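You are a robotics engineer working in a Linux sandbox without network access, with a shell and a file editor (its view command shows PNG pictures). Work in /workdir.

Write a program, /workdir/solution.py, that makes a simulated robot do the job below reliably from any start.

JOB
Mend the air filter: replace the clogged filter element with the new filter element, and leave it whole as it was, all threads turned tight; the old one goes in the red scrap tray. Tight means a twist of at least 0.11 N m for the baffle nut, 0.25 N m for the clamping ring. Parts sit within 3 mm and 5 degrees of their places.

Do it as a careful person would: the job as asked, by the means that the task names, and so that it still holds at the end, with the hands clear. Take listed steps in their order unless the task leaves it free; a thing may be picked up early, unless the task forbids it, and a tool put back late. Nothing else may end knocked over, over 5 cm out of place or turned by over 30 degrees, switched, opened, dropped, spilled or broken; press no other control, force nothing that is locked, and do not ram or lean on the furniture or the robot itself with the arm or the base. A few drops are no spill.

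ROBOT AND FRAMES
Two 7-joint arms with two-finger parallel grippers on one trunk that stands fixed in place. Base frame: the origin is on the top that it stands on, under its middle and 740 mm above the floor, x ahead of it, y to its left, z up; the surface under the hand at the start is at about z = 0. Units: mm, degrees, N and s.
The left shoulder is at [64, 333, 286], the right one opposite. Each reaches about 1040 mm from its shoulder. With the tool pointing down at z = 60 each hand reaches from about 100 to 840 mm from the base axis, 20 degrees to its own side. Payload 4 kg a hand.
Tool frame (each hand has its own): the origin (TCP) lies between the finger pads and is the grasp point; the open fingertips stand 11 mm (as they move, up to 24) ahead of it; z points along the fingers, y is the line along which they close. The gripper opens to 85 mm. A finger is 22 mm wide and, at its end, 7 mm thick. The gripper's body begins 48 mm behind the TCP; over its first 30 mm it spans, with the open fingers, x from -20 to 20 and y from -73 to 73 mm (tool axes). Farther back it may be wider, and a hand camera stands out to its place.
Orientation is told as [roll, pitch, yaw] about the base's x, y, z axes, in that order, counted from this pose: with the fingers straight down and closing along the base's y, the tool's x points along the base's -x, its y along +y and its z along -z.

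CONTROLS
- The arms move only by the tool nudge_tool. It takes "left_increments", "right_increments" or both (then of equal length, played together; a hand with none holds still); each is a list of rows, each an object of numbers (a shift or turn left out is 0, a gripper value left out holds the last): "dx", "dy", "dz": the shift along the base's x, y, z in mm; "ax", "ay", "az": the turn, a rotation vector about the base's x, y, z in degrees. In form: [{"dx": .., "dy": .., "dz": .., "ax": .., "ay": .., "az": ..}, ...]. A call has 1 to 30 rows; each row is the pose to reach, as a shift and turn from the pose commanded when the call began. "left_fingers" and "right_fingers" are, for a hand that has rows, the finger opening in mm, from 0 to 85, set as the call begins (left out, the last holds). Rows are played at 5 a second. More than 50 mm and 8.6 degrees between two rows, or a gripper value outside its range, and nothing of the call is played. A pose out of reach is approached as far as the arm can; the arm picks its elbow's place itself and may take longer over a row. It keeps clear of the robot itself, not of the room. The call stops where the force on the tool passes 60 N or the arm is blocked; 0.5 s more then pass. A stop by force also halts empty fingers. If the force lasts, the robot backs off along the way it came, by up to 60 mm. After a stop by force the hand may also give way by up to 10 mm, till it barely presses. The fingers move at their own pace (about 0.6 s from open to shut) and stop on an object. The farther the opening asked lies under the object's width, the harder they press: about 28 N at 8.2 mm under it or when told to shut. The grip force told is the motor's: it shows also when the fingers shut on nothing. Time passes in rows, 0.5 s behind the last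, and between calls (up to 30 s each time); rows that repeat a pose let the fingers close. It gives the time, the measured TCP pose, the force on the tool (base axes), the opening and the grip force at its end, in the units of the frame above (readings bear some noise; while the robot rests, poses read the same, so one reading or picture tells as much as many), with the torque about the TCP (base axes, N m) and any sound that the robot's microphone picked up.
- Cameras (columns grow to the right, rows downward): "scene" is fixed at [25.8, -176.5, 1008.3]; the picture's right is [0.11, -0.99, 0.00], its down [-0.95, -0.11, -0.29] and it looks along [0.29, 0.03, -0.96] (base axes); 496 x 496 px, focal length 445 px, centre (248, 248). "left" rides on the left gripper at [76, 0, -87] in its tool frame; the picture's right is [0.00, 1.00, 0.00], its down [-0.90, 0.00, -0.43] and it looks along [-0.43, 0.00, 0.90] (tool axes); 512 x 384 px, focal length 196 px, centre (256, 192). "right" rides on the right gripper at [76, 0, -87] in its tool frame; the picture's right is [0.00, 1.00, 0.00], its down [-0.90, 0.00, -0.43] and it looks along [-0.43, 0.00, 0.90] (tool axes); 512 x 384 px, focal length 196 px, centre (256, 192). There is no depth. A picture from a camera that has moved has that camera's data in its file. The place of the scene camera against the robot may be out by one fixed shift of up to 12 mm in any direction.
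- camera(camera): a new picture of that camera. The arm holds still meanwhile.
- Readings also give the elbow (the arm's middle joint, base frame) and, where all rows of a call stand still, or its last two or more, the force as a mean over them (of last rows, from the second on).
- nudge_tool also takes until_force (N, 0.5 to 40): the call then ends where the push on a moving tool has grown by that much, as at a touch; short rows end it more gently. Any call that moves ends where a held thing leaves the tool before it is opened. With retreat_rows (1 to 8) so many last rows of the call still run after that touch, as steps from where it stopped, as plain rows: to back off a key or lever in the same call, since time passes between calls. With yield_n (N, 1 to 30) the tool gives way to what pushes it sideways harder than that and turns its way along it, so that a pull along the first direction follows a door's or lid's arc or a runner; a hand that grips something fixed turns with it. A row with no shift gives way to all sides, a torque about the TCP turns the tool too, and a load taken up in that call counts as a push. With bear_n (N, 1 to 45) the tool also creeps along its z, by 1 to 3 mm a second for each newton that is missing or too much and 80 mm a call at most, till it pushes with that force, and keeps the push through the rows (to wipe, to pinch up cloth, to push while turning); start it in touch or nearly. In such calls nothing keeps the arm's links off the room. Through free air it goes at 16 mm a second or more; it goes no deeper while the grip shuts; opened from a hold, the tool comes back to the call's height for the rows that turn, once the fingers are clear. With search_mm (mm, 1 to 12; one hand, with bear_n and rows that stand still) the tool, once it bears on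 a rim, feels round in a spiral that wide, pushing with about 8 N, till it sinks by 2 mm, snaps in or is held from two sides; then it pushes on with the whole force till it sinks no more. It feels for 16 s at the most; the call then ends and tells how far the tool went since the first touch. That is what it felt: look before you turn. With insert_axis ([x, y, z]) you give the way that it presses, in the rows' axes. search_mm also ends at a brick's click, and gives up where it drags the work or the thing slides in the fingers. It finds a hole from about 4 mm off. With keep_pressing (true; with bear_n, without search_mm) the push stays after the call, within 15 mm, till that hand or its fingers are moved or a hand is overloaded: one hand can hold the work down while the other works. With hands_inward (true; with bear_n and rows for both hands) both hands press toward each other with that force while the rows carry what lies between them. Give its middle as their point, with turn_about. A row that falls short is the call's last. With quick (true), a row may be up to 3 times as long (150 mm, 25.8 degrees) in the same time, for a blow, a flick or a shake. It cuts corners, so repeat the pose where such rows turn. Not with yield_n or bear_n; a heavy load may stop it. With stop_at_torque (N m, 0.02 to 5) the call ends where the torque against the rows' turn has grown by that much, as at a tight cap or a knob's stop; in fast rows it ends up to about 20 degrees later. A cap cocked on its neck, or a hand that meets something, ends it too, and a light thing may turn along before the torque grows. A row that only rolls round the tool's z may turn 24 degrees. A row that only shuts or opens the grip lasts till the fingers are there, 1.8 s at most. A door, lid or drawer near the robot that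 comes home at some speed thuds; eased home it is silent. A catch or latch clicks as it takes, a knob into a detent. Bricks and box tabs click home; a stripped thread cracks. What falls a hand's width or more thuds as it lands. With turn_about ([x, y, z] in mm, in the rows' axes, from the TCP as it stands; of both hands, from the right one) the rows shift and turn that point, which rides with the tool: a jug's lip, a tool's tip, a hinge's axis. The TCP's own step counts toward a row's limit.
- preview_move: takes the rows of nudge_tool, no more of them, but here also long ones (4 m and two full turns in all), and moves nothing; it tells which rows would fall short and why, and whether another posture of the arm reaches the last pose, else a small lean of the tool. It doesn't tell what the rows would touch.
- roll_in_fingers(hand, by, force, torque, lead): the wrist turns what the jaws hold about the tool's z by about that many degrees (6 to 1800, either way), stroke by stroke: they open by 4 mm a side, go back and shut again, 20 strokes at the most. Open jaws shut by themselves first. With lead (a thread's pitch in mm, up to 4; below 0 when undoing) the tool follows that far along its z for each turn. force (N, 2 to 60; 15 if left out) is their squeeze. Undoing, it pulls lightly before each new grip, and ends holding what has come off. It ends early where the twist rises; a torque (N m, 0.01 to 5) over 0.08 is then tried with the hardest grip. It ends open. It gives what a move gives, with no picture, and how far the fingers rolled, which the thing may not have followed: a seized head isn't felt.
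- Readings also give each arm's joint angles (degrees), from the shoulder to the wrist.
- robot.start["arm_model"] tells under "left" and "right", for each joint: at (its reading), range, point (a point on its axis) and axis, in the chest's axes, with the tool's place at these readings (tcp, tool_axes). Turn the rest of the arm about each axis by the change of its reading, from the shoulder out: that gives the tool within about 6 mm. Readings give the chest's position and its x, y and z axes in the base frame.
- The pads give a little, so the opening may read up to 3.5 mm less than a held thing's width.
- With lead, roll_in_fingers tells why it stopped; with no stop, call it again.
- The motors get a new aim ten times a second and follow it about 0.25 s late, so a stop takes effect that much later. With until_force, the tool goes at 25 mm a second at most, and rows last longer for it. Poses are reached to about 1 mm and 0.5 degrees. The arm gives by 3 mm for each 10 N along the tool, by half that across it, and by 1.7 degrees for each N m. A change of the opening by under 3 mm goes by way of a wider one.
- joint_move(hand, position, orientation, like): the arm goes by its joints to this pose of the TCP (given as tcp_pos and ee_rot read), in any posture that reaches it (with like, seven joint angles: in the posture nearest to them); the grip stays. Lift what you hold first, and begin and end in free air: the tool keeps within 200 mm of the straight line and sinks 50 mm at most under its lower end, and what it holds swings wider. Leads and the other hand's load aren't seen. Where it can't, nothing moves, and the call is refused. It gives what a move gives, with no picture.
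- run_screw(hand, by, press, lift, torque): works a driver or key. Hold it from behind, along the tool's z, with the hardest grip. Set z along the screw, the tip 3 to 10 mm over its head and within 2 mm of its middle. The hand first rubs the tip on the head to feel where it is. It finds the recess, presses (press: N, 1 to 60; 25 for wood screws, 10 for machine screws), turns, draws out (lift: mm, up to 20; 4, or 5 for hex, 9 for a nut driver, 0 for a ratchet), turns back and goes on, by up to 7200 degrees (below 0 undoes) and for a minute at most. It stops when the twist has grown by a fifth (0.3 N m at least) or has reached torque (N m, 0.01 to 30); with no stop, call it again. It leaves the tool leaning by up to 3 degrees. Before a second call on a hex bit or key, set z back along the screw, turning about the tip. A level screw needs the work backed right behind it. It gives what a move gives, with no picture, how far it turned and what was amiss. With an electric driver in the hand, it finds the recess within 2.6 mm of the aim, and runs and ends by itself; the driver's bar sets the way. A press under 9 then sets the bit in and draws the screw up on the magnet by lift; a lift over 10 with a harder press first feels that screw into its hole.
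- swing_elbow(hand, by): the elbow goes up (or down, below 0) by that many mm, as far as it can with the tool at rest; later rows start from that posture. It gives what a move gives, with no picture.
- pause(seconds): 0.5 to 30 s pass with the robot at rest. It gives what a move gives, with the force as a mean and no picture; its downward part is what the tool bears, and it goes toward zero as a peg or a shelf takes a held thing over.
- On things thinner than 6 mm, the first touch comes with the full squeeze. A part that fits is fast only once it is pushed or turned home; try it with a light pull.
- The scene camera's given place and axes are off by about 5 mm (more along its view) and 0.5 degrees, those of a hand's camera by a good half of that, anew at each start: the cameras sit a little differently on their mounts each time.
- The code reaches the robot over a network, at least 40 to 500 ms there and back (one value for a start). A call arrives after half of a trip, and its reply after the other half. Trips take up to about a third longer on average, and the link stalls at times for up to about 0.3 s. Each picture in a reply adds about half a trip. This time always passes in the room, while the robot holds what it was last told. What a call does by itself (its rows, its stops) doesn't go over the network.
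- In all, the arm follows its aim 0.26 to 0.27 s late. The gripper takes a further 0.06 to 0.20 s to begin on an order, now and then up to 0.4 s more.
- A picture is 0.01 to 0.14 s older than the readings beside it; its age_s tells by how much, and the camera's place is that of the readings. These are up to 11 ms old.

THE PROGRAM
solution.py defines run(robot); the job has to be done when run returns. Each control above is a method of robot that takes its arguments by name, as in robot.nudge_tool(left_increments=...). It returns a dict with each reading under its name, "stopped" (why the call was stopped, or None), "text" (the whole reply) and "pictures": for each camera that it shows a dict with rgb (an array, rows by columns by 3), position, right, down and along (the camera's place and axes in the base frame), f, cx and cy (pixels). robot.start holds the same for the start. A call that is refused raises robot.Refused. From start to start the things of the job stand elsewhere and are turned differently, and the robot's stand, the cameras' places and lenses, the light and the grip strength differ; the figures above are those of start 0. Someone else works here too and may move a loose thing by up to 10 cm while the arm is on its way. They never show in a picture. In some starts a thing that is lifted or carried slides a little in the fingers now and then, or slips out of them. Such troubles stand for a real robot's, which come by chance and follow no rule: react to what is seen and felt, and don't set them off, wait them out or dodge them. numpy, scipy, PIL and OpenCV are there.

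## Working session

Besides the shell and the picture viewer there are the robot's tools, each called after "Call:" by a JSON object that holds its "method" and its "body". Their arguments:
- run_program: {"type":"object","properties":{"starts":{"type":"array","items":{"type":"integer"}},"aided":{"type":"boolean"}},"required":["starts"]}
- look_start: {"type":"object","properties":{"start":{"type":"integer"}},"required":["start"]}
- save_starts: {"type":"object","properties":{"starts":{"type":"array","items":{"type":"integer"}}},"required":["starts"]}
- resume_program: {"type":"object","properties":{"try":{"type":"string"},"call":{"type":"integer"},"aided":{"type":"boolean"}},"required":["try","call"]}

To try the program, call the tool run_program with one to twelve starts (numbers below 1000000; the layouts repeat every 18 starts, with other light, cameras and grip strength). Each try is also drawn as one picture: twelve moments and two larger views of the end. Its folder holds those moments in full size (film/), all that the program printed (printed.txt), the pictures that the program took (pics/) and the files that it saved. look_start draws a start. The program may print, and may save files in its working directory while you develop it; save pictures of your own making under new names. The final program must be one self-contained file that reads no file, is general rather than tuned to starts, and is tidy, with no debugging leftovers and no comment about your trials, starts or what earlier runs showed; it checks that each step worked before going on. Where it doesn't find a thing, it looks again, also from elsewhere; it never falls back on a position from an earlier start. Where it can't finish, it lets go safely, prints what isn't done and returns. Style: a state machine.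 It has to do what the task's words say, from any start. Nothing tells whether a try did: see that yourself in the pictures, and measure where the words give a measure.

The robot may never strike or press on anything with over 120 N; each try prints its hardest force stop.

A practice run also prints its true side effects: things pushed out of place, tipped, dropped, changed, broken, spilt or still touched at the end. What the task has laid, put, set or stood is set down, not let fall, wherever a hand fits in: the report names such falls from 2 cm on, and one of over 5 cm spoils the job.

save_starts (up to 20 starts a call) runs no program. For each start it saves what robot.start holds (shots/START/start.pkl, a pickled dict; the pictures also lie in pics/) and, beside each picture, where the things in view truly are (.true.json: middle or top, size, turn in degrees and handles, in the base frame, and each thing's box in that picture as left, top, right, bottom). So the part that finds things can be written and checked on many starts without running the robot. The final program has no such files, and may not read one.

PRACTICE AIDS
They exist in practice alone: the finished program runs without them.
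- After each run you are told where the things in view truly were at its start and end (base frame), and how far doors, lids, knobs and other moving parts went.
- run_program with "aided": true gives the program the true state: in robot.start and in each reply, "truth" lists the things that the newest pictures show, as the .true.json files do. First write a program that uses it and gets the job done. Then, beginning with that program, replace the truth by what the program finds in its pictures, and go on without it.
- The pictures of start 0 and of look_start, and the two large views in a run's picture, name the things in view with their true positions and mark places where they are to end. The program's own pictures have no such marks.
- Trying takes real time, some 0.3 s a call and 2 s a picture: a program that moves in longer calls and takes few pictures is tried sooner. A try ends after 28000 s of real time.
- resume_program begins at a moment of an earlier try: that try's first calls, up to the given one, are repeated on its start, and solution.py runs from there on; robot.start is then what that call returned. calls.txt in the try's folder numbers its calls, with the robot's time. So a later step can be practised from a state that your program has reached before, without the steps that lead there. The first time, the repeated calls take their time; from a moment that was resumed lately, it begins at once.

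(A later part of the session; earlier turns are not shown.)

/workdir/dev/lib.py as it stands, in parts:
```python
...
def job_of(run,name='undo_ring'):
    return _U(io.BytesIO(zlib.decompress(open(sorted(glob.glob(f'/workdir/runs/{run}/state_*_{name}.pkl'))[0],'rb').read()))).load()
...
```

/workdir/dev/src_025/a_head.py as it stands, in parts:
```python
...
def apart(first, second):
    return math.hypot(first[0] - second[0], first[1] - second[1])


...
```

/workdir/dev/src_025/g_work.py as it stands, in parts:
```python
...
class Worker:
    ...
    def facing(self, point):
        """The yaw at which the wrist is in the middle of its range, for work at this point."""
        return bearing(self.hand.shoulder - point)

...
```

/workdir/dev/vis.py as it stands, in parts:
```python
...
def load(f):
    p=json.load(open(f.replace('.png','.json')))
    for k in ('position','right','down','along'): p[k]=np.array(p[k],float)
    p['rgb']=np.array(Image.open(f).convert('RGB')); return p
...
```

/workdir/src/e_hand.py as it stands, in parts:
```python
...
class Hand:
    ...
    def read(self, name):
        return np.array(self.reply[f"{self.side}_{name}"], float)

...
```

Call:
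{"method": "run_program", "body": {"starts": [2,5,9,20,23,27,32,34,35,44], "aided": true}}

```text
start 2: the program ran to its end; ended at 841 s after 463 calls; force stops 0; side effects: none; picture: runs/027_start2/film.png
truly, at the start (base frame, mm): new filter element middle [116.0, -214.0, 16.0], turned 102.0 degrees; filter bowl middle [200.0, -250.0, 111.0], turned -90.0 degrees; bowl guard middle [200.0, -250.0, 97.0], turned -90.0 degrees; baffle nut middle [200.0, -250.0, 106.0], turned -90.0 degrees; clamping ring middle [200.0, -250.0, 68.0], turned -90.0 degrees; red scrap tray top [260.0, -385.0, 4.0], turned -90.0 degrees; scrap tray middle [260.0, -385.0, 13.0], turned -90.0 degrees; leaflet middle [530.0, -256.0, 133.0], turned -91.0 degrees
truly, at the end (base frame, mm): filter bowl middle [200.0, -250.0, 111.0], turned -90.0 degrees; bowl guard middle [200.0, -250.0, 97.0], turned -92.0 degrees; baffle nut middle [200.0, -250.0, 106.0], turned 10.0 degrees; clamping ring middle [200.0, -250.0, 68.0], turned -41.0 degrees; clogged filter element middle [260.0, -385.0, 20.0], turned 17.0 degrees; red scrap tray top [260.0, -385.0, 4.0], turned -90.0 degrees; blue tube plug middle [189.0, -53.0, 7.0], turned -90.0 degrees; black tube plug middle [241.0, -44.0, 7.0], turned -90.0 degrees; black tube plug middle [137.0, -41.0, 7.0], turned -90.0 degrees; blue tube plug middle [85.0, -51.0, 7.0], turned -90.0 degrees; scrap tray middle [260.0, -385.0, 13.0], turned -90.0 degrees; leaflet middle [530.0, -256.0, 133.0], turned -91.0 degrees
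Turned with 0.21 N m; 0.11 N m is tight.
Turned with 0.21 N m; 0.11 N m is tight.
Turned with 0.55 N m; 0.25 N m is tight.
The filter is mended.

start 5: the program ran to its end; ended at 831 s after 451 calls; force stops 0; side effects: none; picture: runs/027_start5/film.png
truly, at the start (base frame, mm): new filter element middle [346.0, -195.0, 16.0], turned -116.0 degrees; filter bowl middle [200.0, -250.0, 111.0], turned -90.0 degrees; bowl guard middle [200.0, -250.0, 97.0], turned -90.0 degrees; baffle nut middle [200.0, -250.0, 106.0], turned -90.0 degrees; clamping ring middle [200.0, -250.0, 68.0], turned -90.0 degrees; clogged filter element middle [200.0, -250.0, 80.0], turned -90.0 degrees; red scrap tray top [260.0, -385.0, 4.0], turned -90.0 degrees; scrap tray middle [260.0, -385.0, 13.0], turned -90.0 degrees; leaflet middle [537.0, -258.0, 133.0], turned -90.0 degrees
truly, at the end (base frame, mm): filter bowl middle [200.0, -250.0, 111.0], turned -134.0 degrees; bowl guard middle [199.0, -250.0, 97.0], turned -130.0 degrees; baffle nut middle [200.0, -250.0, 106.0], turned -1.0 degrees; clamping ring middle [200.0, -250.0, 68.0], turned -69.0 degrees; clogged filter element middle [261.0, -386.0, 20.0], turned 2.0 degrees; red scrap tray top [260.0, -385.0, 4.0], turned -90.0 degrees; blue tube plug middle [189.0, -53.0, 7.0], turned -90.0 degrees; black tube plug middle [241.0, -44.0, 7.0], turned -90.0 degrees; black tube plug middle [137.0, -41.0, 7.0], turned -90.0 degrees; blue tube plug middle [85.0, -51.0, 7.0], turned -90.0 degrees; scrap tray middle [260.0, -385.0, 13.0], turned -90.0 degrees; leaflet middle [537.0, -258.0, 133.0], turned -90.0 degrees
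Turned with 0.23 N m; 0.11 N m is tight.
Turned with 0.21 N m; 0.11 N m is tight.
Turned with 0.46 N m; 0.25 N m is tight.
The filter is mended.

start 9: the program ran to its end; ended at 861 s after 471 calls; force stops 0; side effects: none; picture: runs/027_start9/film.png
truly, at the start (base frame, mm): new filter element middle [344.0, -152.0, 16.0], turned 50.0 degrees; filter bowl middle [200.0, -250.0, 111.0], turned -90.0 degrees; bowl guard middle [200.0, -250.0, 97.0], turned -90.0 degrees; baffle nut middle [200.0, -250.0, 106.0], turned -90.0 degrees; clamping ring middle [200.0, -250.0, 68.0], turned -90.0 degrees; red scrap tray top [260.0, -385.0, 4.0], turned -90.0 degrees; scrap tray middle [260.0, -385.0, 13.0], turned -90.0 degrees; leaflet middle [527.0, -254.0, 133.0], turned -90.0 degrees
truly, at the end (base frame, mm): filter bowl middle [200.0, -249.0, 111.0], turned -136.0 degrees; bowl guard middle [200.0, -249.0, 97.0], turned -136.0 degrees; baffle nut middle [200.0, -250.0, 106.0], turned 100.0 degrees; clamping ring middle [200.0, -250.0, 68.0], turned -80.0 degrees; clogged filter element middle [259.0, -386.0, 20.0], turned 17.0 degrees; red scrap tray top [260.0, -385.0, 4.0], turned -90.0 degrees; blue tube plug middle [189.0, -53.0, 7.0], turned -90.0 degrees; black tube plug middle [241.0, -44.0, 7.0], turned -90.0 degrees; black tube plug middle [137.0, -41.0, 7.0], turned -90.0 degrees; blue tube plug middle [85.0, -51.0, 7.0], turned -90.0 degrees; scrap tray middle [260.0, -385.0, 13.0], turned -90.0 degrees; leaflet middle [527.0, -254.0, 133.0], turned -90.0 degrees
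Turned with 0.21 N m; 0.11 N m is tight.
Turned with 0.20 N m; 0.11 N m is tight.
Turned with 0.50 N m; 0.25 N m is tight.
The filter is mended.

start 20: the program ran to its end; ended at 915 s after 469 calls; force stops 0; side effects: none; picture: runs/027_start20/film.png
truly, at the start (base frame, mm): new filter element middle [116.0, -214.0, 16.0], turned 102.0 degrees; filter bowl middle [200.0, -250.0, 111.0], turned -90.0 degrees; bowl guard middle [200.0, -250.0, 97.0], turned -90.0 degrees; baffle nut middle [200.0, -250.0, 106.0], turned -90.0 degrees; clamping ring middle [200.0, -250.0, 68.0], turned -90.0 degrees; red scrap tray top [260.0, -385.0, 4.0], turned -90.0 degrees; leaflet middle [530.0, -256.0, 133.0], turned -91.0 degrees; piping chart middle [544.0, 200.0, 133.0], turned -90.0 degrees; scrap tray middle [260.0, -385.0, 13.0], turned -90.0 degrees; black tube plug middle [241.0, -44.0, 7.0], turned -90.0 degrees
truly, at the end (base frame, mm): filter bowl middle [200.0, -251.0, 111.0], turned -90.0 degrees; bowl guard middle [200.0, -250.0, 97.0], turned -90.0 degrees; baffle nut middle [200.0, -250.0, 106.0], turned -16.0 degrees; clamping ring middle [200.0, -250.0, 68.0], turned -14.0 degrees; clogged filter element middle [260.0, -387.0, 20.0], turned 2.0 degrees; red scrap tray top [260.0, -385.0, 4.0], turned -90.0 degrees; blue tube plug middle [189.0, -53.0, 7.0], turned -90.0 degrees; black tube plug middle [241.0, -44.0, 7.0], turned -90.0 degrees; black tube plug middle [137.0, -41.0, 7.0], turned -90.0 degrees; blue tube plug middle [85.0, -51.0, 7.0], turned -90.0 degrees; scrap tray middle [260.0, -385.0, 13.0], turned -90.0 degrees; leaflet middle [530.0, -256.0, 133.0], turned -91.0 degrees
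Turned with 0.21 N m; 0.11 N m is tight.
Turned with 0.20 N m; 0.11 N m is tight.
Turned with 0.62 N m; 0.25 N m is tight.
The filter is mended.

start 23: the program ran to its end; ended at 892 s after 473 calls; force stops 0; side effects: none; picture: runs/027_start23/film.png
truly, at the start (base frame, mm): new filter element middle [346.0, -195.0, 16.0], turned -116.0 degrees; filter bowl middle [200.0, -250.0, 111.0], turned -90.0 degrees; bowl guard middle [200.0, -250.0, 97.0], turned -90.0 degrees; baffle nut middle [200.0, -250.0, 106.0], turned -90.0 degrees; clamping ring middle [200.0, -250.0, 68.0], turned -90.0 degrees; red scrap tray top [260.0, -385.0, 4.0], turned -90.0 degrees; scrap tray middle [260.0, -385.0, 13.0], turned -90.0 degrees; leaflet middle [537.0, -258.0, 133.0], turned -90.0 degrees
truly, at the end (base frame, mm): filter bowl middle [201.0, -250.0, 111.0], turned -105.0 degrees; bowl guard middle [201.0, -250.0, 97.0], turned -106.0 degrees; baffle nut middle [200.0, -250.0, 106.0], turned -2.0 degrees; clamping ring middle [200.0, -250.0, 68.0], turned -60.0 degrees; clogged filter element middle [260.0, -386.0, 20.0], turned 2.0 degrees; red scrap tray top [260.0, -385.0, 4.0], turned -90.0 degrees; blue tube plug middle [189.0, -53.0, 7.0], turned -90.0 degrees; black tube plug middle [241.0, -44.0, 7.0], turned -90.0 degrees; black tube plug middle [137.0, -41.0, 7.0], turned -90.0 degrees; blue tube plug middle [85.0, -51.0, 7.0], turned -90.0 degrees; scrap tray middle [260.0, -385.0, 13.0], turned -90.0 degrees; leaflet middle [537.0, -258.0, 133.0], turned -90.0 degrees
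Turned with 0.21 N m; 0.11 N m is tight.
Turned with 0.20 N m; 0.11 N m is tight.
Turned with 0.46 N m; 0.25 N m is tight.
The filter is mended.

start 27: the program ran to its end; ended at 937 s after 469 calls; force stops 0; side effects: none; picture: runs/027_start27/film.png
truly, at the start (base frame, mm): new filter element middle [344.0, -152.0, 16.0], turned 50.0 degrees; filter bowl middle [200.0, -250.0, 111.0], turned -90.0 degrees; bowl guard middle [200.0, -250.0, 97.0], turned -90.0 degrees; baffle nut middle [200.0, -250.0, 106.0], turned -90.0 degrees; clamping ring middle [200.0, -250.0, 68.0], turned -90.0 degrees; red scrap tray top [260.0, -385.0, 4.0], turned -90.0 degrees; scrap tray middle [260.0, -385.0, 13.0], turned -90.0 degrees; leaflet middle [527.0, -253.0, 133.0], turned -90.0 degrees
truly, at the end (base frame, mm): filter bowl middle [200.0, -249.0, 111.0], turned -44.0 degrees; bowl guard middle [200.0, -250.0, 97.0], turned -44.0 degrees; baffle nut middle [200.0, -250.0, 106.0], turned 97.0 degrees; clamping ring middle [200.0, -250.0, 68.0], turned -19.0 degrees; clogged filter element middle [262.0, -384.0, 20.0], turned 3.0 degrees; red scrap tray top [260.0, -385.0, 4.0], turned -90.0 degrees; blue tube plug middle [189.0, -53.0, 7.0], turned -90.0 degrees; black tube plug middle [241.0, -44.0, 7.0], turned -90.0 degrees; black tube plug middle [137.0, -41.0, 7.0], turned -90.0 degrees; blue tube plug middle [85.0, -51.0, 7.0], turned -90.0 degrees; scrap tray middle [260.0, -385.0, 13.0], turned -90.0 degrees; leaflet middle [527.0, -253.0, 133.0], turned -90.0 degrees
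Turned with 0.20 N m; 0.11 N m is tight.
Turned with 0.22 N m; 0.11 N m is tight.
Turned with 0.60 N m; 0.25 N m is tight.
The filter is mended.

start 32: the program ran to its end; ended at 930 s after 475 calls; force stops 0; side effects: none; picture: runs/027_start32/film.png
truly, at the start (base frame, mm): new filter element middle [302.0, -162.0, 16.0], turned -140.0 degrees; filter bowl middle [200.0, -300.0, 111.0], turned -90.0 degrees; bowl guard middle [200.0, -300.0, 97.0], turned -90.0 degrees; baffle nut middle [200.0, -300.0, 106.0], turned -90.0 degrees; clamping ring middle [200.0, -300.0, 68.0], turned -90.0 degrees; red scrap tray top [314.0, -280.0, 4.0], turned 0.0 degrees; leaflet middle [523.0, -310.0, 133.0], turned -90.0 degrees; piping chart middle [544.0, 150.0, 133.0], turned -90.0 degrees
truly, at the end (base frame, mm): filter bowl middle [200.0, -300.0, 111.0], turned -108.0 degrees; bowl guard middle [200.0, -300.0, 97.0], turned -108.0 degrees; baffle nut middle [200.0, -300.0, 106.0], turned 64.0 degrees; clamping ring middle [200.0, -300.0, 68.0], turned -71.0 degrees; clogged filter element middle [314.0, -279.0, 20.0], turned -110.0 degrees; red scrap tray top [314.0, -280.0, 4.0], turned -1.0 degrees; scrap tray middle [314.0, -280.0, 13.0], turned -1.0 degrees; blue tube plug middle [189.0, -103.0, 7.0], turned -90.0 degrees; black tube plug middle [241.0, -94.0, 7.0], turned -90.0 degrees; black tube plug middle [137.0, -91.0, 7.0], turned -90.0 degrees; blue tube plug middle [85.0, -101.0, 7.0], turned -90.0 degrees; leaflet middle [523.0, -310.0, 133.0], turned -90.0 degrees
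Turned with 0.20 N m; 0.11 N m is tight.
Turned with 0.22 N m; 0.11 N m is tight.
Turned with 0.59 N m; 0.25 N m is tight.
The filter is mended.

start 34: the program ran to its end; ended at 246 s after 147 calls; force stops 0; side effects: none; picture: runs/027_start34/film.png
truly, at the start (base frame, mm): new filter element middle [306.0, -266.0, 16.0], turned -92.0 degrees; filter bowl middle [200.0, -350.0, 111.0], turned -90.0 degrees; bowl guard middle [200.0, -350.0, 97.0], turned -90.0 degrees; baffle nut middle [200.0, -350.0, 106.0], turned -90.0 degrees; clamping ring middle [200.0, -350.0, 68.0], turned -90.0 degrees; red scrap tray top [260.0, -485.0, 4.0], turned -90.0 degrees; leaflet middle [524.0, -349.0, 133.0], turned -91.0 degrees; piping chart middle [544.0, 100.0, 133.0], turned -90.0 degrees; scrap tray middle [260.0, -485.0, 13.0], turned -90.0 degrees; black tube plug middle [241.0, -144.0, 7.0], turned -90.0 degrees
truly, at the end (base frame, mm): new filter element middle [306.0, -266.0, 16.0], turned -92.0 degrees; filter bowl middle [199.0, -230.0, 51.0], turned -103.0 degrees; bowl guard middle [199.0, -229.0, 37.0], turned -103.0 degrees; baffle nut middle [200.0, -350.0, 106.0], turned -90.0 degrees; clamping ring middle [199.0, -229.0, 10.0], turned -87.0 degrees; clogged filter element middle [200.0, -350.0, 80.0], turned -90.0 degrees; red scrap tray top [260.0, -485.0, 4.0], turned -90.0 degrees; black tube plug middle [241.0, -144.0, 7.0], turned -90.0 degrees; blue tube plug middle [189.0, -153.0, 7.0], turned -90.0 degrees; black tube plug middle [137.0, -141.0, 7.0], turned -90.0 degrees; blue tube plug middle [85.0, -151.0, 7.0], turned -90.0 degrees; scrap tray middle [260.0, -485.0, 13.0], turned -90.0 degrees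; leaflet middle [524.0, -349.0, 133.0], turned -91.0 degrees
remove_nut: the hand has no room to turn the baffle nut
remove_nut: the hand has no room to turn the baffle nut
remove_nut: the hand has no room to turn the baffle nut
remove_nut: the hand has no room to turn the baffle nut
remove_nut: the hand has no room to turn the baffle nut
Not done: the clogged element is not in the scrap tray; the new element is not in the filter; the baffle nut has not been tightened on it; the clamping ring has not been tightened again.

start 35: the program ran to its end; ended at 930 s after 480 calls; force stops 0; side effects: none; picture: runs/027_start35/film.png
truly, at the start (base frame, mm): new filter element middle [230.0, -141.0, 16.0], turned -13.0 degrees; filter bowl middle [200.0, -250.0, 111.0], turned -90.0 degrees; bowl guard middle [200.0, -250.0, 97.0], turned -90.0 degrees; baffle nut middle [200.0, -250.0, 106.0], turned -90.0 degrees; clamping ring middle [200.0, -250.0, 68.0], turned -90.0 degrees; red scrap tray top [260.0, -385.0, 4.0], turned -90.0 degrees; leaflet middle [501.0, -248.0, 133.0], turned -96.0 degrees; piping chart middle [544.0, 200.0, 133.0], turned -90.0 degrees; scrap tray middle [260.0, -385.0, 13.0], turned -90.0 degrees; black tube plug middle [241.0, -44.0, 7.0], turned -90.0 degrees
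truly, at the end (base frame, mm): filter bowl middle [199.0, -250.0, 111.0], turned -132.0 degrees; bowl guard middle [200.0, -250.0, 97.0], turned -134.0 degrees; baffle nut middle [200.0, -250.0, 106.0], turned 10.0 degrees; clamping ring middle [200.0, -250.0, 68.0], turned -82.0 degrees; clogged filter element middle [261.0, -386.0, 20.0], turned 7.0 degrees; red scrap tray top [260.0, -385.0, 4.0], turned -90.0 degrees; blue tube plug middle [189.0, -53.0, 7.0], turned -90.0 degrees; black tube plug middle [241.0, -44.0, 7.0], turned -90.0 degrees; black tube plug middle [137.0, -41.0, 7.0], turned -90.0 degrees; blue tube plug middle [85.0, -51.0, 7.0], turned -90.0 degrees; scrap tray middle [260.0, -385.0, 13.0], turned -90.0 degrees; leaflet middle [501.0, -248.0, 133.0], turned -96.0 degrees
Turned with 0.22 N m; 0.11 N m is tight.
Turned with 0.22 N m; 0.11 N m is tight.
Turned with 0.56 N m; 0.25 N m is tight.
The filter is mended.

start 44: the program ran to its end; ended at 836 s after 468 calls; force stops 0; side effects: none; picture: runs/027_start44/film.png
truly, at the start (base frame, mm): new filter element middle [239.0, -307.0, 16.0], turned 140.0 degrees; filter bowl middle [200.0, -200.0, 111.0], turned -90.0 degrees; bowl guard middle [200.0, -200.0, 97.0], turned -90.0 degrees; baffle nut middle [200.0, -200.0, 106.0], turned -90.0 degrees; clamping ring middle [200.0, -200.0, 68.0], turned -90.0 degrees; red scrap tray top [309.0, -193.0, 4.0], turned -27.0 degrees; leaflet middle [515.0, -194.0, 133.0], turned -91.0 degrees; piping chart middle [544.0, 250.0, 133.0], turned -90.0 degrees; black tube plug middle [241.0, 6.0, 7.0], turned -90.0 degrees; scrap tray middle [309.0, -193.0, 13.0], turned -27.0 degrees; blue tube plug middle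 [189.0, -3.0, 7.0], turned -90.0 degrees
truly, at the end (base frame, mm): filter bowl middle [200.0, -200.0, 111.0], turned -104.0 degrees; bowl guard middle [200.0, -200.0, 97.0], turned -105.0 degrees; baffle nut middle [200.0, -200.0, 106.0], turned -14.0 degrees; clamping ring middle [200.0, -200.0, 68.0], turned -62.0 degrees; clogged filter element middle [311.0, -193.0, 20.0], turned -154.0 degrees; red scrap tray top [309.0, -193.0, 4.0], turned -27.0 degrees; scrap tray middle [309.0, -193.0, 13.0], turned -27.0 degrees; blue tube plug middle [189.0, -3.0, 7.0], turned -90.0 degrees; black tube plug middle [241.0, 6.0, 7.0], turned -90.0 degrees; black tube plug middle [137.0, 9.0, 7.0], turned -90.0 degrees; blue tube plug middle [85.0, -1.0, 7.0], turned -90.0 degrees; leaflet middle [515.0, -194.0, 133.0], turned -91.0 degrees
Turned with 0.20 N m; 0.11 N m is tight.
Turned with 0.22 N m; 0.11 N m is tight.
Turned with 0.56 N m; 0.25 N m is tight.
The filter is mended.
```

```bash
cd /workdir; for d in runs/027_*; do echo "== $d"; grep SWEEP $d/log.txt | sed 's/## SWEEP //; s/0\./\./g' | cut -c1-170; echo -n "steps: "; grep -c "wring>wring" $d/log.txt; done; W=330 dev/lg 027_start34 96 130
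```

```text
== runs/027_start2
nut left at 9
nut undo 10:-.15 12:-.18 14:-.13 16:-.12 18:-.06 20:-.09 22:-.14 24:-.07 26:-.02 28:-.06 30:-.06 32:.03 34:-.03 36:.01 38:.03 40:-.03 42:-.01 44:-.01 46:.03 48:.01 50:-.0
nut again at 10
ring left at -69
ring undo -68:-.58 -66:-.45 -64:-.30 -62:-.29 -59:-.12 -58:-.19 -55:-.18 -53:.00 -51:.06 -49:-.06 -47:.04 -45:-.01 -43:.03 -41:.00
steps: 44
== runs/027_start20
nut left at -15
nut undo -15:-.04 -15:-.09 -15:-.19 -14:-.17 -13:-.13 -11:-.16 -9:-.13 -7:-.12 -5:-.10 -3:-.11 -1:-.02 1:-.08 4:-.02 6:-.04 8:-.03 10:.01 12:-.01 13:-.03 16:-.03 18:-.02 
nut again at -16
ring left at -35
ring undo -35:-.45 -35:-.36 -35:-.35 -35:-.51 -33:-.52 -31:-.42 -29:-.35 -27:-.28 -25:-.26 -23:-.09 -20:-.17 -18:-.11 -16:-.06 -14:-.01
steps: 41
== runs/027_start23
nut left at 2
nut undo 3:-.19 5:-.19 7:-.17 9:-.14 11:-.11 13:-.08 15:-.10 17:-.09 19:-.09 21:-.04 23:-.02 25:-.02 27:-.00 30:-.05 31:-.00 33:-.01 35:.02 37:-.01 40:-.02 41:-.04 44:-.0
nut again at -2
ring left at -85
ring undo -85:-.56 -85:-.72 -83:-.57 -81:-.46 -79:-.39 -77:-.28 -75:-.25 -73:-.21 -71:-.15 -69:-.04 -66:.04 -64:-.10 -62:-.04 -60:-.03
steps: 42
== runs/027_start27
nut left at 97
nut undo 98:-.16 100:-.16 102:-.16 104:-.03 106:-.11 108:-.09 110:-.11 112:-.07 114:-.06 116:-.08 118:-.06 120:-.02 122:-.01 124:-.02 126:-.02 128:-.04 131:-.03 132:.03 1
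nut again at 97
ring left at -47
ring undo -46:-.43 -44:-.51 -42:-.45 -40:-.34 -38:-.29 -36:-.20 -34:-.20 -32:-.16 -30:-.10 -28:-.02 -26:-.02 -23:-.00 -22:.01 -19:-.01
steps: 47
== runs/027_start32
nut left at 66
nut undo 67:-.21 69:-.16 71:-.14 73:-.13 75:-.14 77:-.08 79:-.12 81:-.10 83:.00 85:-.05 87:-.04 89:-.04 92:.00 94:-.03 96:-.01 98:.03 100:.01 101:-.04 104:-.01 106:.03 10
nut again at 64
ring left at -99
ring undo -99:-.65 -96:-.48 -94:-.43 -92:-.30 -90:-.17 -88:-.20 -86:-.20 -84:-.14 -82:-.13 -80:-.09 -78:.03 -75:.02 -73:-.03 -71:.06
steps: 46
== runs/027_start34
steps: 0
== runs/027_start35
nut left at 7
nut undo 9:-.24 10:-.19 12:-.15 14:-.19 16:-.16 18:-.10 20:-.11 22:-.06 24:-.08 26:-.07 28:-.05 31:-.02 33:-.07 34:-.02 37:.00 39:-.00 41:-.01 43:.02 45:.01 47:-.00 49:-.
nut again at 10
ring left at -109
ring undo -109:-.67 -106:-.54 -104:-.30 -102:-.36 -100:-.27 -98:-.19 -96:-.20 -94:-.15 -91:-.06 -90:-.03 -88:-.05 -85:-.03 -83:.02 -82:.03
steps: 45
== runs/027_start44
nut left at -11
nut undo -11:-.08 -11:-.08 -11:-.02 -11:-.11 -11:-.19 -9:-.09 -7:-.10 -5:-.09 -3:-.10 -1:-.11 1:-.11 3:-.07 5:-.05 7:-.04 9:-.02 11:-.04 13:.02 15:-.03 17:-.03 19:.01 21:
nut again at -14
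ring left at -90
ring undo -89:-.65 -87:-.45 -85:-.39 -83:-.34 -81:-.27 -79:-.21 -77:-.16 -74:-.05 -73:-.09 -71:-.06 -68:-.03 -66:-.00 -64:.03 -62:-.02
steps: 39
== runs/027_start5
nut left at -3
nut undo -3:-.22 -2:-.20 -2:-.19 -2:-.16 -2:-.15 -2:-.15 -2:-.13 -2:-.16 -2:-.12 -1:-.13 1:-.16 3:-.14 5:-.20 7:-.14 8:-.13 10:-.13 12:-.13 14:-.05 16:-.09 18:-.00 20:-.0
nut again at -1
ring left at -97
ring undo -96:-.67 -94:-.52 -92:-.43 -90:-.38 -88:-.33 -85:-.26 -83:-.17 -81:-.03 -79:-.09 -77:-.06 -75:-.03 -73:.03 -71:-.03 -69:-.02
steps: 28
== runs/027_start9
nut left at 102
nut undo 102:-.22 104:-.16 105:-.16 107:-.09 109:-.15 111:-.06 113:-.05 115:-.08 117:-.08 119:-.08 121:-.07 123:-.01 126:-.02 127:-.01 130:-.03 131:-.04 133:-.03 135:.01 
nut again at 101
ring left at -107
ring undo -107:-.53 -105:-.44 -103:-.43 -101:-.28 -99:-.31 -96:-.21 -94:-.19 -92:-.14 -90:.04 -88:-.01 -86:-.05 -84:-.04 -82:-.03 -80:-.00
steps: 42
96 206 take_from_filter>close_on>fingers [200.3,-348.7,148.2] [0.0,-7.8,-153.3] w 39.5 F [0.0,-0.9,0.6] Tz -0.02 filbow[200,-349,111,-91,0] bowgua[200,-349,97,-91,0]
97 208 remove_stack>take_from_filter>lift [200.1,-348.9,158.8] [-0.1,-7.8,-153.3] w 39.5 F [-0.8,-0.3,-1.6] Tz 0.0 filbow[200,-349,122,-91,0] bowgua[199,-349,108,-91,0] clarin[200,-349,79,-75,0]
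98 210 remove_stack>take_from_filter>lift [201.0,-348.8,217.8] [-0.1,-7.8,-153.3] w 39.5 F [-0.3,0.5,0.3] Tz 0.04 filbow[201,-349,181,-91,0] bowgua[200,-349,167,-91,0] clarin[201,-349,138,-75,0]
100 213 set_down>bring_over>follow [201.0,-229.2,133.2] [-0.1,-8.1,-166.0] w 39.5 F [-0.9,0.5,-0.9] Tz -0.02 filbow[200,-229,96,-103,0] bowgua[200,-229,82,-103,0] clarin[200,-229,53,-87,0]
101 215 park>set_down>lower [200.0,-230.4,101.3] [-0.1,-8.1,-166.0] w 39.5 F [0.4,0.7,-1.2] Tz 0.02 filbow[199,-231,64,-103,0] bowgua[199,-230,50,-103,0] clarin[199,-231,22,-87,0]
102 219 park>set_down>lower [200.0,-229.2,88.3] [-0.1,-8.1,-166.0] w 39.5 F [-0.4,0.1,1.1] Tz 0.02 filbow[200,-229,51,-103,0] bowgua[199,-229,37,-103,0] clarin[199,-229,10,-87,0] stopped in row 12 (left hand): the force on the tool changed by as much as was asked; the 
103 220 set_down>let_go>fingers [200.1,-229.2,88.2] [-0.1,-8.1,-166.0] w 61.5 F [-0.7,0.6,0.4] Tz -0.03 filbow[199,-230,51,-103,0]
104 222 park>set_down>let_go [200.5,-229.5,134.2] [-0.1,-8.1,-166.0] w 61.5 F [0.0,0.9,0.6] Tz -0.05
105 remove_stack>park>look PIC
## STATE remove_nut after call 105
106 nut_stroke>way_to>can_follow preview left hand would fall short: row 6, 7, 8, 9, 10, 11, 12, 13, 14, 15, 16, 17, 18, 19 (row 6: the arm would meet the other arm; short by 10.0 mm and 6.0 
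107 nut_stroke>way_to>can_follow preview left hand would fall short: row 10, 11, 12, 13, 14, 15, 16, 17, 18, 19, 20, 21, 22 (row 10: the arm would meet the other arm; short by 28.0 mm and 0.0
108 nut_stroke>way_to>can_follow preview left hand would fall short: row 5, 6, 7, 8, 9, 10, 11, 12, 13, 14, 15, 16 (row 5: the arm would meet the other arm; short by 4.0 mm and 2.0 degrees; n
109 nut_stroke>way_to>can_follow preview left hand would fall short: row 9, 10, 11, 12, 13, 14, 15, 16, 17, 18, 19 (row 9: the arm would meet the other arm; short by 26.0 mm and 0.0 degrees; 
110 nut_stroke>way_to>can_follow preview left hand would fall short: row 5, 6, 7, 8, 9, 10, 11, 12, 13 (row 5: the arm would meet the other arm; short by 27.0 mm and 12.0 degrees; no clear po
111 nut_stroke>way_to>can_follow preview left hand would fall short: row 8, 9, 10, 11, 12, 13, 14, 15, 16 (row 8: the arm would meet the other arm; short by 24.0 mm and 0.0 degrees; no clear 
## remove_nut: the hand has no room to turn the baffle nut
## STATE recover after call 111
112 225 recover>fingers [200.5,-229.5,134.2] [-0.1,-8.1,-166.0] w 81.4 F [0.1,-0.3,-0.2] Tz -0.03
113 226 recover [200.7,-228.6,154.8] [0.0,-8.0,-166.0] w 81.4 F [-0.4,0.3,0.0] Tz 0.01
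## STATE remove_nut after call 113
114 nut_stroke>way_to>can_follow preview left hand would fall short: row 6, 7, 8, 9, 10, 11, 12, 13, 14, 15, 16, 17, 18, 19 (row 6: the arm would meet the other arm; short by 11.0 mm and 7.0 
115 nut_stroke>way_to>can_follow preview left hand would fall short: row 10, 11, 12, 13, 14, 15, 16, 17, 18, 19, 20, 21, 22 (row 10: the arm would meet the other arm; short by 27.0 mm and 0.0
116 nut_stroke>way_to>can_follow preview left hand would fall short: row 5, 6, 7, 8, 9, 10, 11, 12, 13, 14, 15, 16 (row 5: the arm would meet the other arm; short by 4.0 mm and 2.0 degrees; n
117 nut_stroke>way_to>can_follow preview left hand would fall short: row 9, 10, 11, 12, 13, 14, 15, 16, 17, 18, 19 (row 9: the arm would meet the other arm; short by 24.0 mm and 0.0 degrees; 
118 nut_stroke>way_to>can_follow preview left hand would fall short: row 5, 6, 7, 8, 9, 10, 11, 12, 13 (row 5: the arm would meet the other arm; short by 26.0 mm and 12.0 degrees; no clear po
119 nut_stroke>way_to>can_follow preview left hand would fall short: row 8, 9, 10, 11, 12, 13, 14, 15, 16 (row 8: the arm would meet the other arm; short by 23.0 mm and 0.0 degrees; no clear 
## remove_nut: the hand has no room to turn the baffle nut
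## STATE recover after call 119
120 229 recover>fingers [200.5,-228.6,154.4] [-0.1,-8.1,-165.9] w 85.0 F [-0.3,-0.4,-0.2] Tz 0.03
121 230 recover [200.3,-228.0,174.3] [0.0,-8.0,-166.0] w 85.0 F [0.4,-0.4,-0.4] Tz 0.0
## STATE remove_nut after call 121
122 nut_stroke>way_to>can_follow preview left hand would fall short: row 6, 7, 8, 9, 10, 11, 12, 13, 14, 15, 16, 17, 18, 19 (row 6: the arm would meet the other arm; short by 10.0 mm and 7.0 
123 nut_stroke>way_to>can_follow preview left hand would fall short: row 10, 11, 12, 13, 14, 15, 16, 17, 18, 19, 20, 21, 22 (row 10: the arm would meet the other arm; short by 26.0 mm and 0.0
124 nut_stroke>way_to>can_follow preview left hand would fall short: row 5, 6, 7, 8, 9, 10, 11, 12, 13, 14, 15, 16 (row 5: the arm would meet the other arm; short by 4.0 mm and 2.0 degrees; n
125 nut_stroke>way_to>can_follow preview left hand would fall short: row 9, 10, 11, 12, 13, 14, 15, 16, 17, 18, 19 (row 9: the arm would meet the other arm; short by 24.0 mm and 0.0 degrees; 
126 nut_stroke>way_to>can_follow preview left hand would fall short: row 5, 6, 7, 8, 9, 10, 11, 12, 13 (row 5: the arm would meet the other arm; short by 26.0 mm and 12.0 degrees; no clear po
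127 nut_stroke>way_to>can_follow preview left hand would fall short: row 8, 9, 10, 11, 12, 13, 14, 15, 16 (row 8: the arm would meet the other arm; short by 23.0 mm and 0.0 degrees; no clear 
## remove_nut: the hand has no room to turn the baffle nut
## STATE recover after call 127
128 232 recover>fingers [200.2,-227.9,173.9] [-0.1,-8.1,-166.0] w 85.0 F [0.1,-0.3,-0.9] Tz 0.0
129 234 recover [201.1,-228.9,194.9] [-0.1,-8.0,-165.9] w 85.0 F [0.6,0.0,0.8] Tz 0.04
## STATE remove_nut after call 129
130 nut_stroke>way_to>can_follow preview left hand would fall short: row 6, 7, 8, 9, 10, 11, 12, 13, 14, 15, 16, 17, 18, 19 (row 6: the arm would meet the other arm; short by 11.0 mm and 6.0 
```

View /workdir/runs/027_start34/film.png

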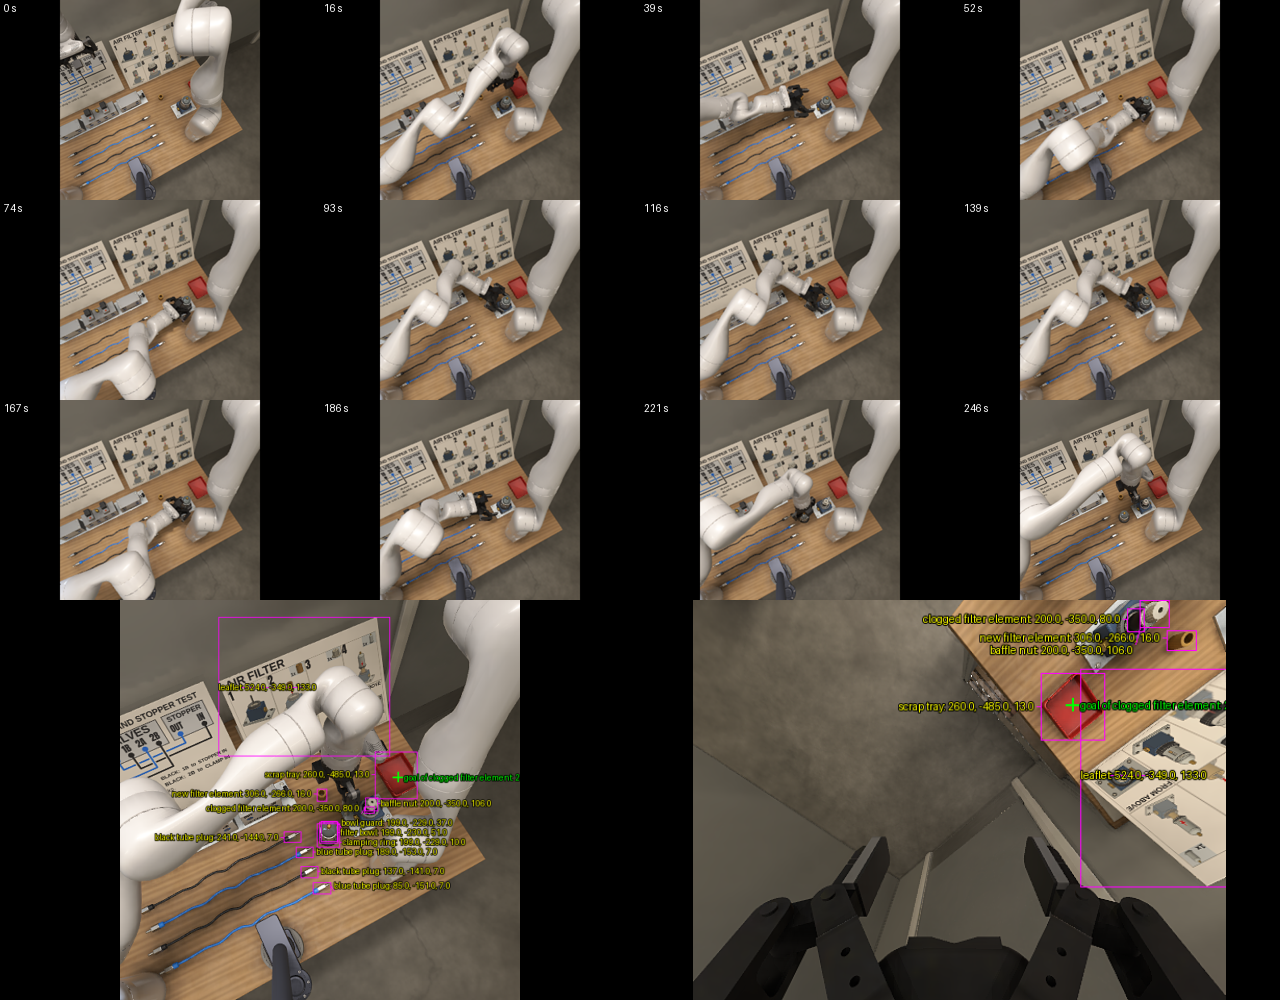

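Call:
{"method": "save_starts", "body": {"starts": [34,52,70,88,106,124,142,160,178,196,214,232,250,268,286,304,322,340,358,376]}}

```text
shots/34: start.pkl, pics/000_scene.true.json, pics/000_right.true.json, pics/000_left.true.json
shots/52: start.pkl, pics/000_scene.true.json, pics/000_right.true.json, pics/000_left.true.json
shots/70: start.pkl, pics/000_scene.true.json, pics/000_right.true.json, pics/000_left.true.json
shots/88: start.pkl, pics/000_scene.true.json, pics/000_right.true.json, pics/000_left.true.json
shots/106: start.pkl, pics/000_scene.true.json, pics/000_right.true.json, pics/000_left.true.json
shots/124: start.pkl, pics/000_scene.true.json, pics/000_right.true.json, pics/000_left.true.json
shots/142: start.pkl, pics/000_scene.true.json, pics/000_right.true.json, pics/000_left.true.json
shots/160: start.pkl, pics/000_scene.true.json, pics/000_right.true.json, pics/000_left.true.json
shots/178: start.pkl, pics/000_scene.true.json, pics/000_right.true.json, pics/000_left.true.json
shots/196: start.pkl, pics/000_scene.true.json, pics/000_right.true.json, pics/000_left.true.json
shots/214: start.pkl, pics/000_scene.true.json, pics/000_right.true.json, pics/000_left.true.json
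shots/232: start.pkl, pics/000_scene.true.json, pics/000_right.true.json, pics/000_left.true.json
shots/250: start.pkl, pics/000_scene.true.json, pics/000_right.true.json, pics/000_left.true.json
shots/268: start.pkl, pics/000_scene.true.json, pics/000_right.true.json, pics/000_left.true.json
shots/286: start.pkl, pics/000_scene.true.json, pics/000_right.true.json, pics/000_left.true.json
shots/304: start.pkl, pics/000_scene.true.json, pics/000_right.true.json, pics/000_left.true.json
shots/322: start.pkl, pics/000_scene.true.json, pics/000_right.true.json, pics/000_left.true.json
shots/340: start.pkl, pics/000_scene.true.json, pics/000_right.true.json, pics/000_left.true.json
shots/358: start.pkl, pics/000_scene.true.json, pics/000_right.true.json, pics/000_left.true.json
shots/376: start.pkl, pics/000_scene.true.json, pics/000_right.true.json, pics/000_left.true.json
```

```bash
cd /workdir; cat > /tmp/a.py <<'E'
exec(open('dev/lib.py').read())
for s in sorted(int(os.path.basename(p)) for p in glob.glob('shots/*')):
    if s%18!=16 and s>3: continue
    st=pickle.load(open(f'shots/{s}/start.pkl','rb'))
    out=[]
    for side in ('left','right'):
        j=np.array(st['arm_model'][side]['point'])+st['chest position']; out.append(np.r_[j[0,:2],j[1,2]])
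    print(s,*out,st['chest position'])
print(json.dumps(st['arm_model']['right']))
for r in ('025_start124','027_start34','024_start16'):
    j=job_of(r,'remove_nut'); print(r,j.plate.at,j.hand.shoulder,j.other.shoulder,j.facing(j.plate.at),j.other.reply['right_joint angles'],j.other.reply['right_elbow'], j.hand.reply['left_joint angles'], j.hand.reply['left_elbow'])
for p in sorted(glob.glob('runs/02[1-7]*/state_*_scrap_old.pkl')):
    r=p.split('/')[1]
    try:
        j=job_of(r,'scrap_old')
        if j.plate.at[1]<-280: print(r,j.plate.at,j.other.shoulder,round(apart(j.plate.at,j.other.shoulder)),j.stroke)
    except Exception as e: pass
E
python3 /tmp/a.py; cat dev/kin.py | head -50
```

```text
0 [ 60.2 330.1 285.7] [  60.2 -329.9  285.7] [0.2, 0.1, 285.7]
1 [ 60.1 330.  285.8] [  60.1 -330.   285.8] [0.1, 0.0, 285.8]
2 [ 60.1 330.3 286. ] [  60.1 -329.7  286. ] [0.1, 0.3, 286.0]
3 [ 60.1 329.9 285.7] [  60.1 -330.1  285.7] [0.1, -0.1, 285.7]
16 [ 60.1 330.  285.8] [  60.1 -330.   285.8] [0.1, -0.0, 285.8]
34 [ 60.  330.  285.7] [  60.  -330.   285.7] [0.0, 0.0, 285.7]
52 [ 60.1 330.1 285.7] [  60.1 -329.9  285.7] [0.1, 0.1, 285.7]
70 [ 60.  330.  285.6] [  60.  -330.   285.6] [-0.0, -0.0, 285.6]
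88 [ 60.  330.  285.8] [  60.  -330.   285.8] [0.0, -0.0, 285.8]
106 [ 60.  330.  285.9] [  60.  -330.   285.9] [0.0, -0.0, 285.9]
124 [ 59.8 330.  285.7] [  59.8 -330.   285.7] [-0.2, 0.0, 285.7]
142 [ 59.8 330.1 285.7] [  59.8 -329.9  285.7] [-0.2, 0.1, 285.7]
160 [ 59.9 330.  285.8] [  59.9 -330.   285.8] [-0.1, -0.0, 285.8]
178 [ 60.  330.1 285.8] [  60.  -329.9  285.8] [0.0, 0.1, 285.8]
196 [ 60.3 329.9 285.6] [  60.3 -330.1  285.6] [0.3, -0.1, 285.6]
214 [ 59.9 330.1 285.8] [  59.9 -329.9  285.8] [-0.1, 0.1, 285.8]
232 [ 60.1 330.  285.8] [  60.1 -330.   285.8] [0.1, -0.0, 285.8]
250 [ 60.  329.9 285.9] [  60.  -330.1  285.9] [-0.0, -0.1, 285.9]
268 [ 60. 330. 286.] [  60. -330.  286.] [-0.0, -0.0, 286.0]
286 [ 60.2 329.9 285.8] [  60.2 -330.1  285.8] [0.2, -0.1, 285.8]
304 [ 60.2 330.1 285.6] [  60.2 -329.9  285.6] [0.2, 0.1, 285.6]
322 [ 59.9 329.9 285.8] [  59.9 -330.1  285.8] [-0.1, -0.1, 285.8]
340 [ 60.  330.  285.9] [  60.  -330.   285.9] [0.0, -0.0, 285.9]
358 [ 60.  329.9 285.9] [  60.  -330.1  285.9] [0.0, -0.1, 285.9]
376 [ 60.2 329.9 285.8] [  60.2 -330.1  285.8] [0.2, -0.1, 285.8]
{"at": [28.94, 10.48, 59.51, 82.88, -9.02, 91.7, -150.12], "range": [[-175.0, 175.0], [-126.0, 126.0], [-175.0, 175.0], [2.0, 145.0], [-175.0, 175.0], [-117.0, 117.0], [-175.0, 175.0]], "point": [[60.0, -330.0, -128.3], [62.6, -334.7, 0.0], [99.2, -321.8, 206.9], [135.9, -297.8, 412.8], [319.7, -396.1, 418.1], [411.6, -448.7, 421.3], [411.7, -448.6, 253.8]], "axis": [[0.0, 0.0, 1.0], [-0.4839, 0.8752, 0.0], [-0.1592, -0.088, -0.9833], [0.496, 0.854, -0.1568], [-0.8667, 0.4979, -0.0302], [0.4981, 0.8671, 0.0], [-0.0004, 0.0002, 1.0]], "slides": [false, false, false, false, false, false, false], "tcp": [411.8, -448.6, 111.8], "tool_axes": [[-1.0, 0.0, -0.0004], [0.0, 1.0, -0.0002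], [0.0004, -0.0002, -1.0]]}
025_start124 [ 200.9  -350.25    0.  ] [ 59.8 330.  285.7] [  59.8 -330.   285.7] 101.718070139134 [56.3, -16.2, 121.6, 72.5, 14.0, 98.8, -156.5] [9.3, -432.1, 689.4] [70.9, 40.3, -4.3, 81.7, -2.0, 51.3, 32.7] [155.7, 71.9, 607.0]
027_start34 [ 199.49 -349.35    0.  ] [ 60.  330.  285.7] [  60.  -330.   285.7] 101.60338429641922 [-29.9, 19.5, 75.5, 73.1, -19.2, 101.1, -124.4] [181.0, -413.8, 679.6] [71.7, 45.2, 0.3, 71.6, -9.1, 64.2, -81.4] [160.1, 49.8, 583.5]
024_start16 [ 200.22 -350.66    0.  ] [ 60.1 330.  285.8] [  60.1 -330.   285.8] 101.63263106965387 [-39.7, 14.5, 55.9, 72.8, -12.2, 98.6, -132.2] [140.7, -409.5, 691.3] [69.5, 41.7, -2.0, 78.5, -5.6, 54.5, 51.3] [163.6, 71.5, 602.8]
022_start11 [ 199.32 -299.83    0.  ] [  59.8 -330.   285.8] 143 (15.0, 155.0)
022_start16 [ 200.15 -350.69    0.  ] [  60.1 -330.   285.8] 142 (15.0, 155.0)
023_start16 [ 200.4  -350.54    0.  ] [  60.1 -330.   285.8] 142 (15.0, 155.0)
023_start16 [ 200.4  -350.54    0.  ] [  60.1 -330.   285.8] 142 (15.0, 155.0)
023_start16 [ 200.4  -350.54    0.  ] [  60.1 -330.   285.8] 142 (15.0, 155.0)
023_start16 [ 200.4  -350.54    0.  ] [  60.1 -330.   285.8] 142 (15.0, 155.0)
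024_start11 [ 199.3  -299.86    0.  ] [  59.8 -330.   285.8] 143 (15.0, 155.0)
024_start11 [ 199.3  -299.86    0.  ] [  59.8 -330.   285.8] 143 (15.0, 155.0)
024_start11 [ 199.3  -299.86    0.  ] [  59.8 -330.   285.8] 143 (15.0, 155.0)
024_start11 [ 199.3  -299.86    0.  ] [  59.8 -330.   285.8] 143 (15.0, 155.0)
024_start16 [ 200.22 -350.66    0.  ] [  60.1 -330.   285.8] 142 (15.0, 155.0)
025_start115 [ 199.6  -299.32    0.  ] [  60.2 -330.1  285.8] 143 (15.0, 155.0)
025_start119 [ 200.51 -299.19    0.  ] [  59.9 -330.1  285.9] 144 (15.0, 155.0)
025_start122 [ 200.89 -300.34    0.  ] [  60.2 -330.   285.9] 144 (15.0, 155.0)
025_start124 [ 200.9  -350.25    0.  ] [  59.8 -330.   285.7] 143 (15.0, 155.0)
027_start32 [ 199.68 -299.21    0.  ] [  60.  -330.2  285.9] 143 (15.0, 155.0)
import numpy as np, pickle
from scipy.spatial.transform import Rotation as Rot
from scipy.optimize import least_squares
d=pickle.load(open('/workdir/shots/0/start.pkl','rb'))
M=d['arm_model']; C=np.array(d['chest position'])
def fk(q,h='left'):
    m=M[h]; R=np.eye(3); t=np.zeros(3); pts=[]
    for a,p,ax,qq in zip(m['at'],m['point'],m['axis'],q):
        p=np.array(p); ax=np.array(ax); ax=ax/np.linalg.norm(ax)
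        pts.append(R@p+t+C)
        Ri=Rot.from_rotvec(ax*np.radians(qq-a)).as_matrix()
        t=t+R@(p-Ri@p); R=R@Ri
    return R@np.array(m['tcp'])+t+C, R@np.array(m['tool_axes']).T, np.array(pts)
def ik(p,R,q0,h='left',w=0.02):
    lo,hi=np.array(M[h]['range']).T
    def f(q):
        a,B,_=fk(q,h)
        return np.r_[a-p, Rot.from_matrix(B@R.T).as_rotvec(degrees=True)*5, w*(q-q0)]
    s=least_squares(f,np.clip(q0,lo+1,hi-1),bounds=(lo,hi))
    return s.x, np.linalg.norm(s.fun[:6])
def side(phi,th):
    phi,th=np.radians([phi,th]); u=np.array([np.cos(phi),np.sin(phi),0]); up=np.array([0,0,1.])
    z=-np.sin(th)*u-np.cos(th)*up; x=-np.cos(th)*u+np.sin(th)*up
    return np.c_[x,np.cross(z,x),z]
if __name__=='__main__':
    np.set_printoptions(precision=0,suppress=True,linewidth=200)
    for y in (-200,-250,-350):
      for th in (65,80):
        print('y',y,'th',th)
        for sg in (1,-1):
            q=np.array([65,25,0,130,0,-45,15.])
            for phi in (range(80,131,15) if sg>0 else range(65,-11,-15)):
                q,e=ik(np.array([200,y,68.]),side(phi,th),q)
                pts=fk(q)[2]
                print('  ',phi,q,round(e,1),'elbow',pts[3],'wrist',pts[5])
```

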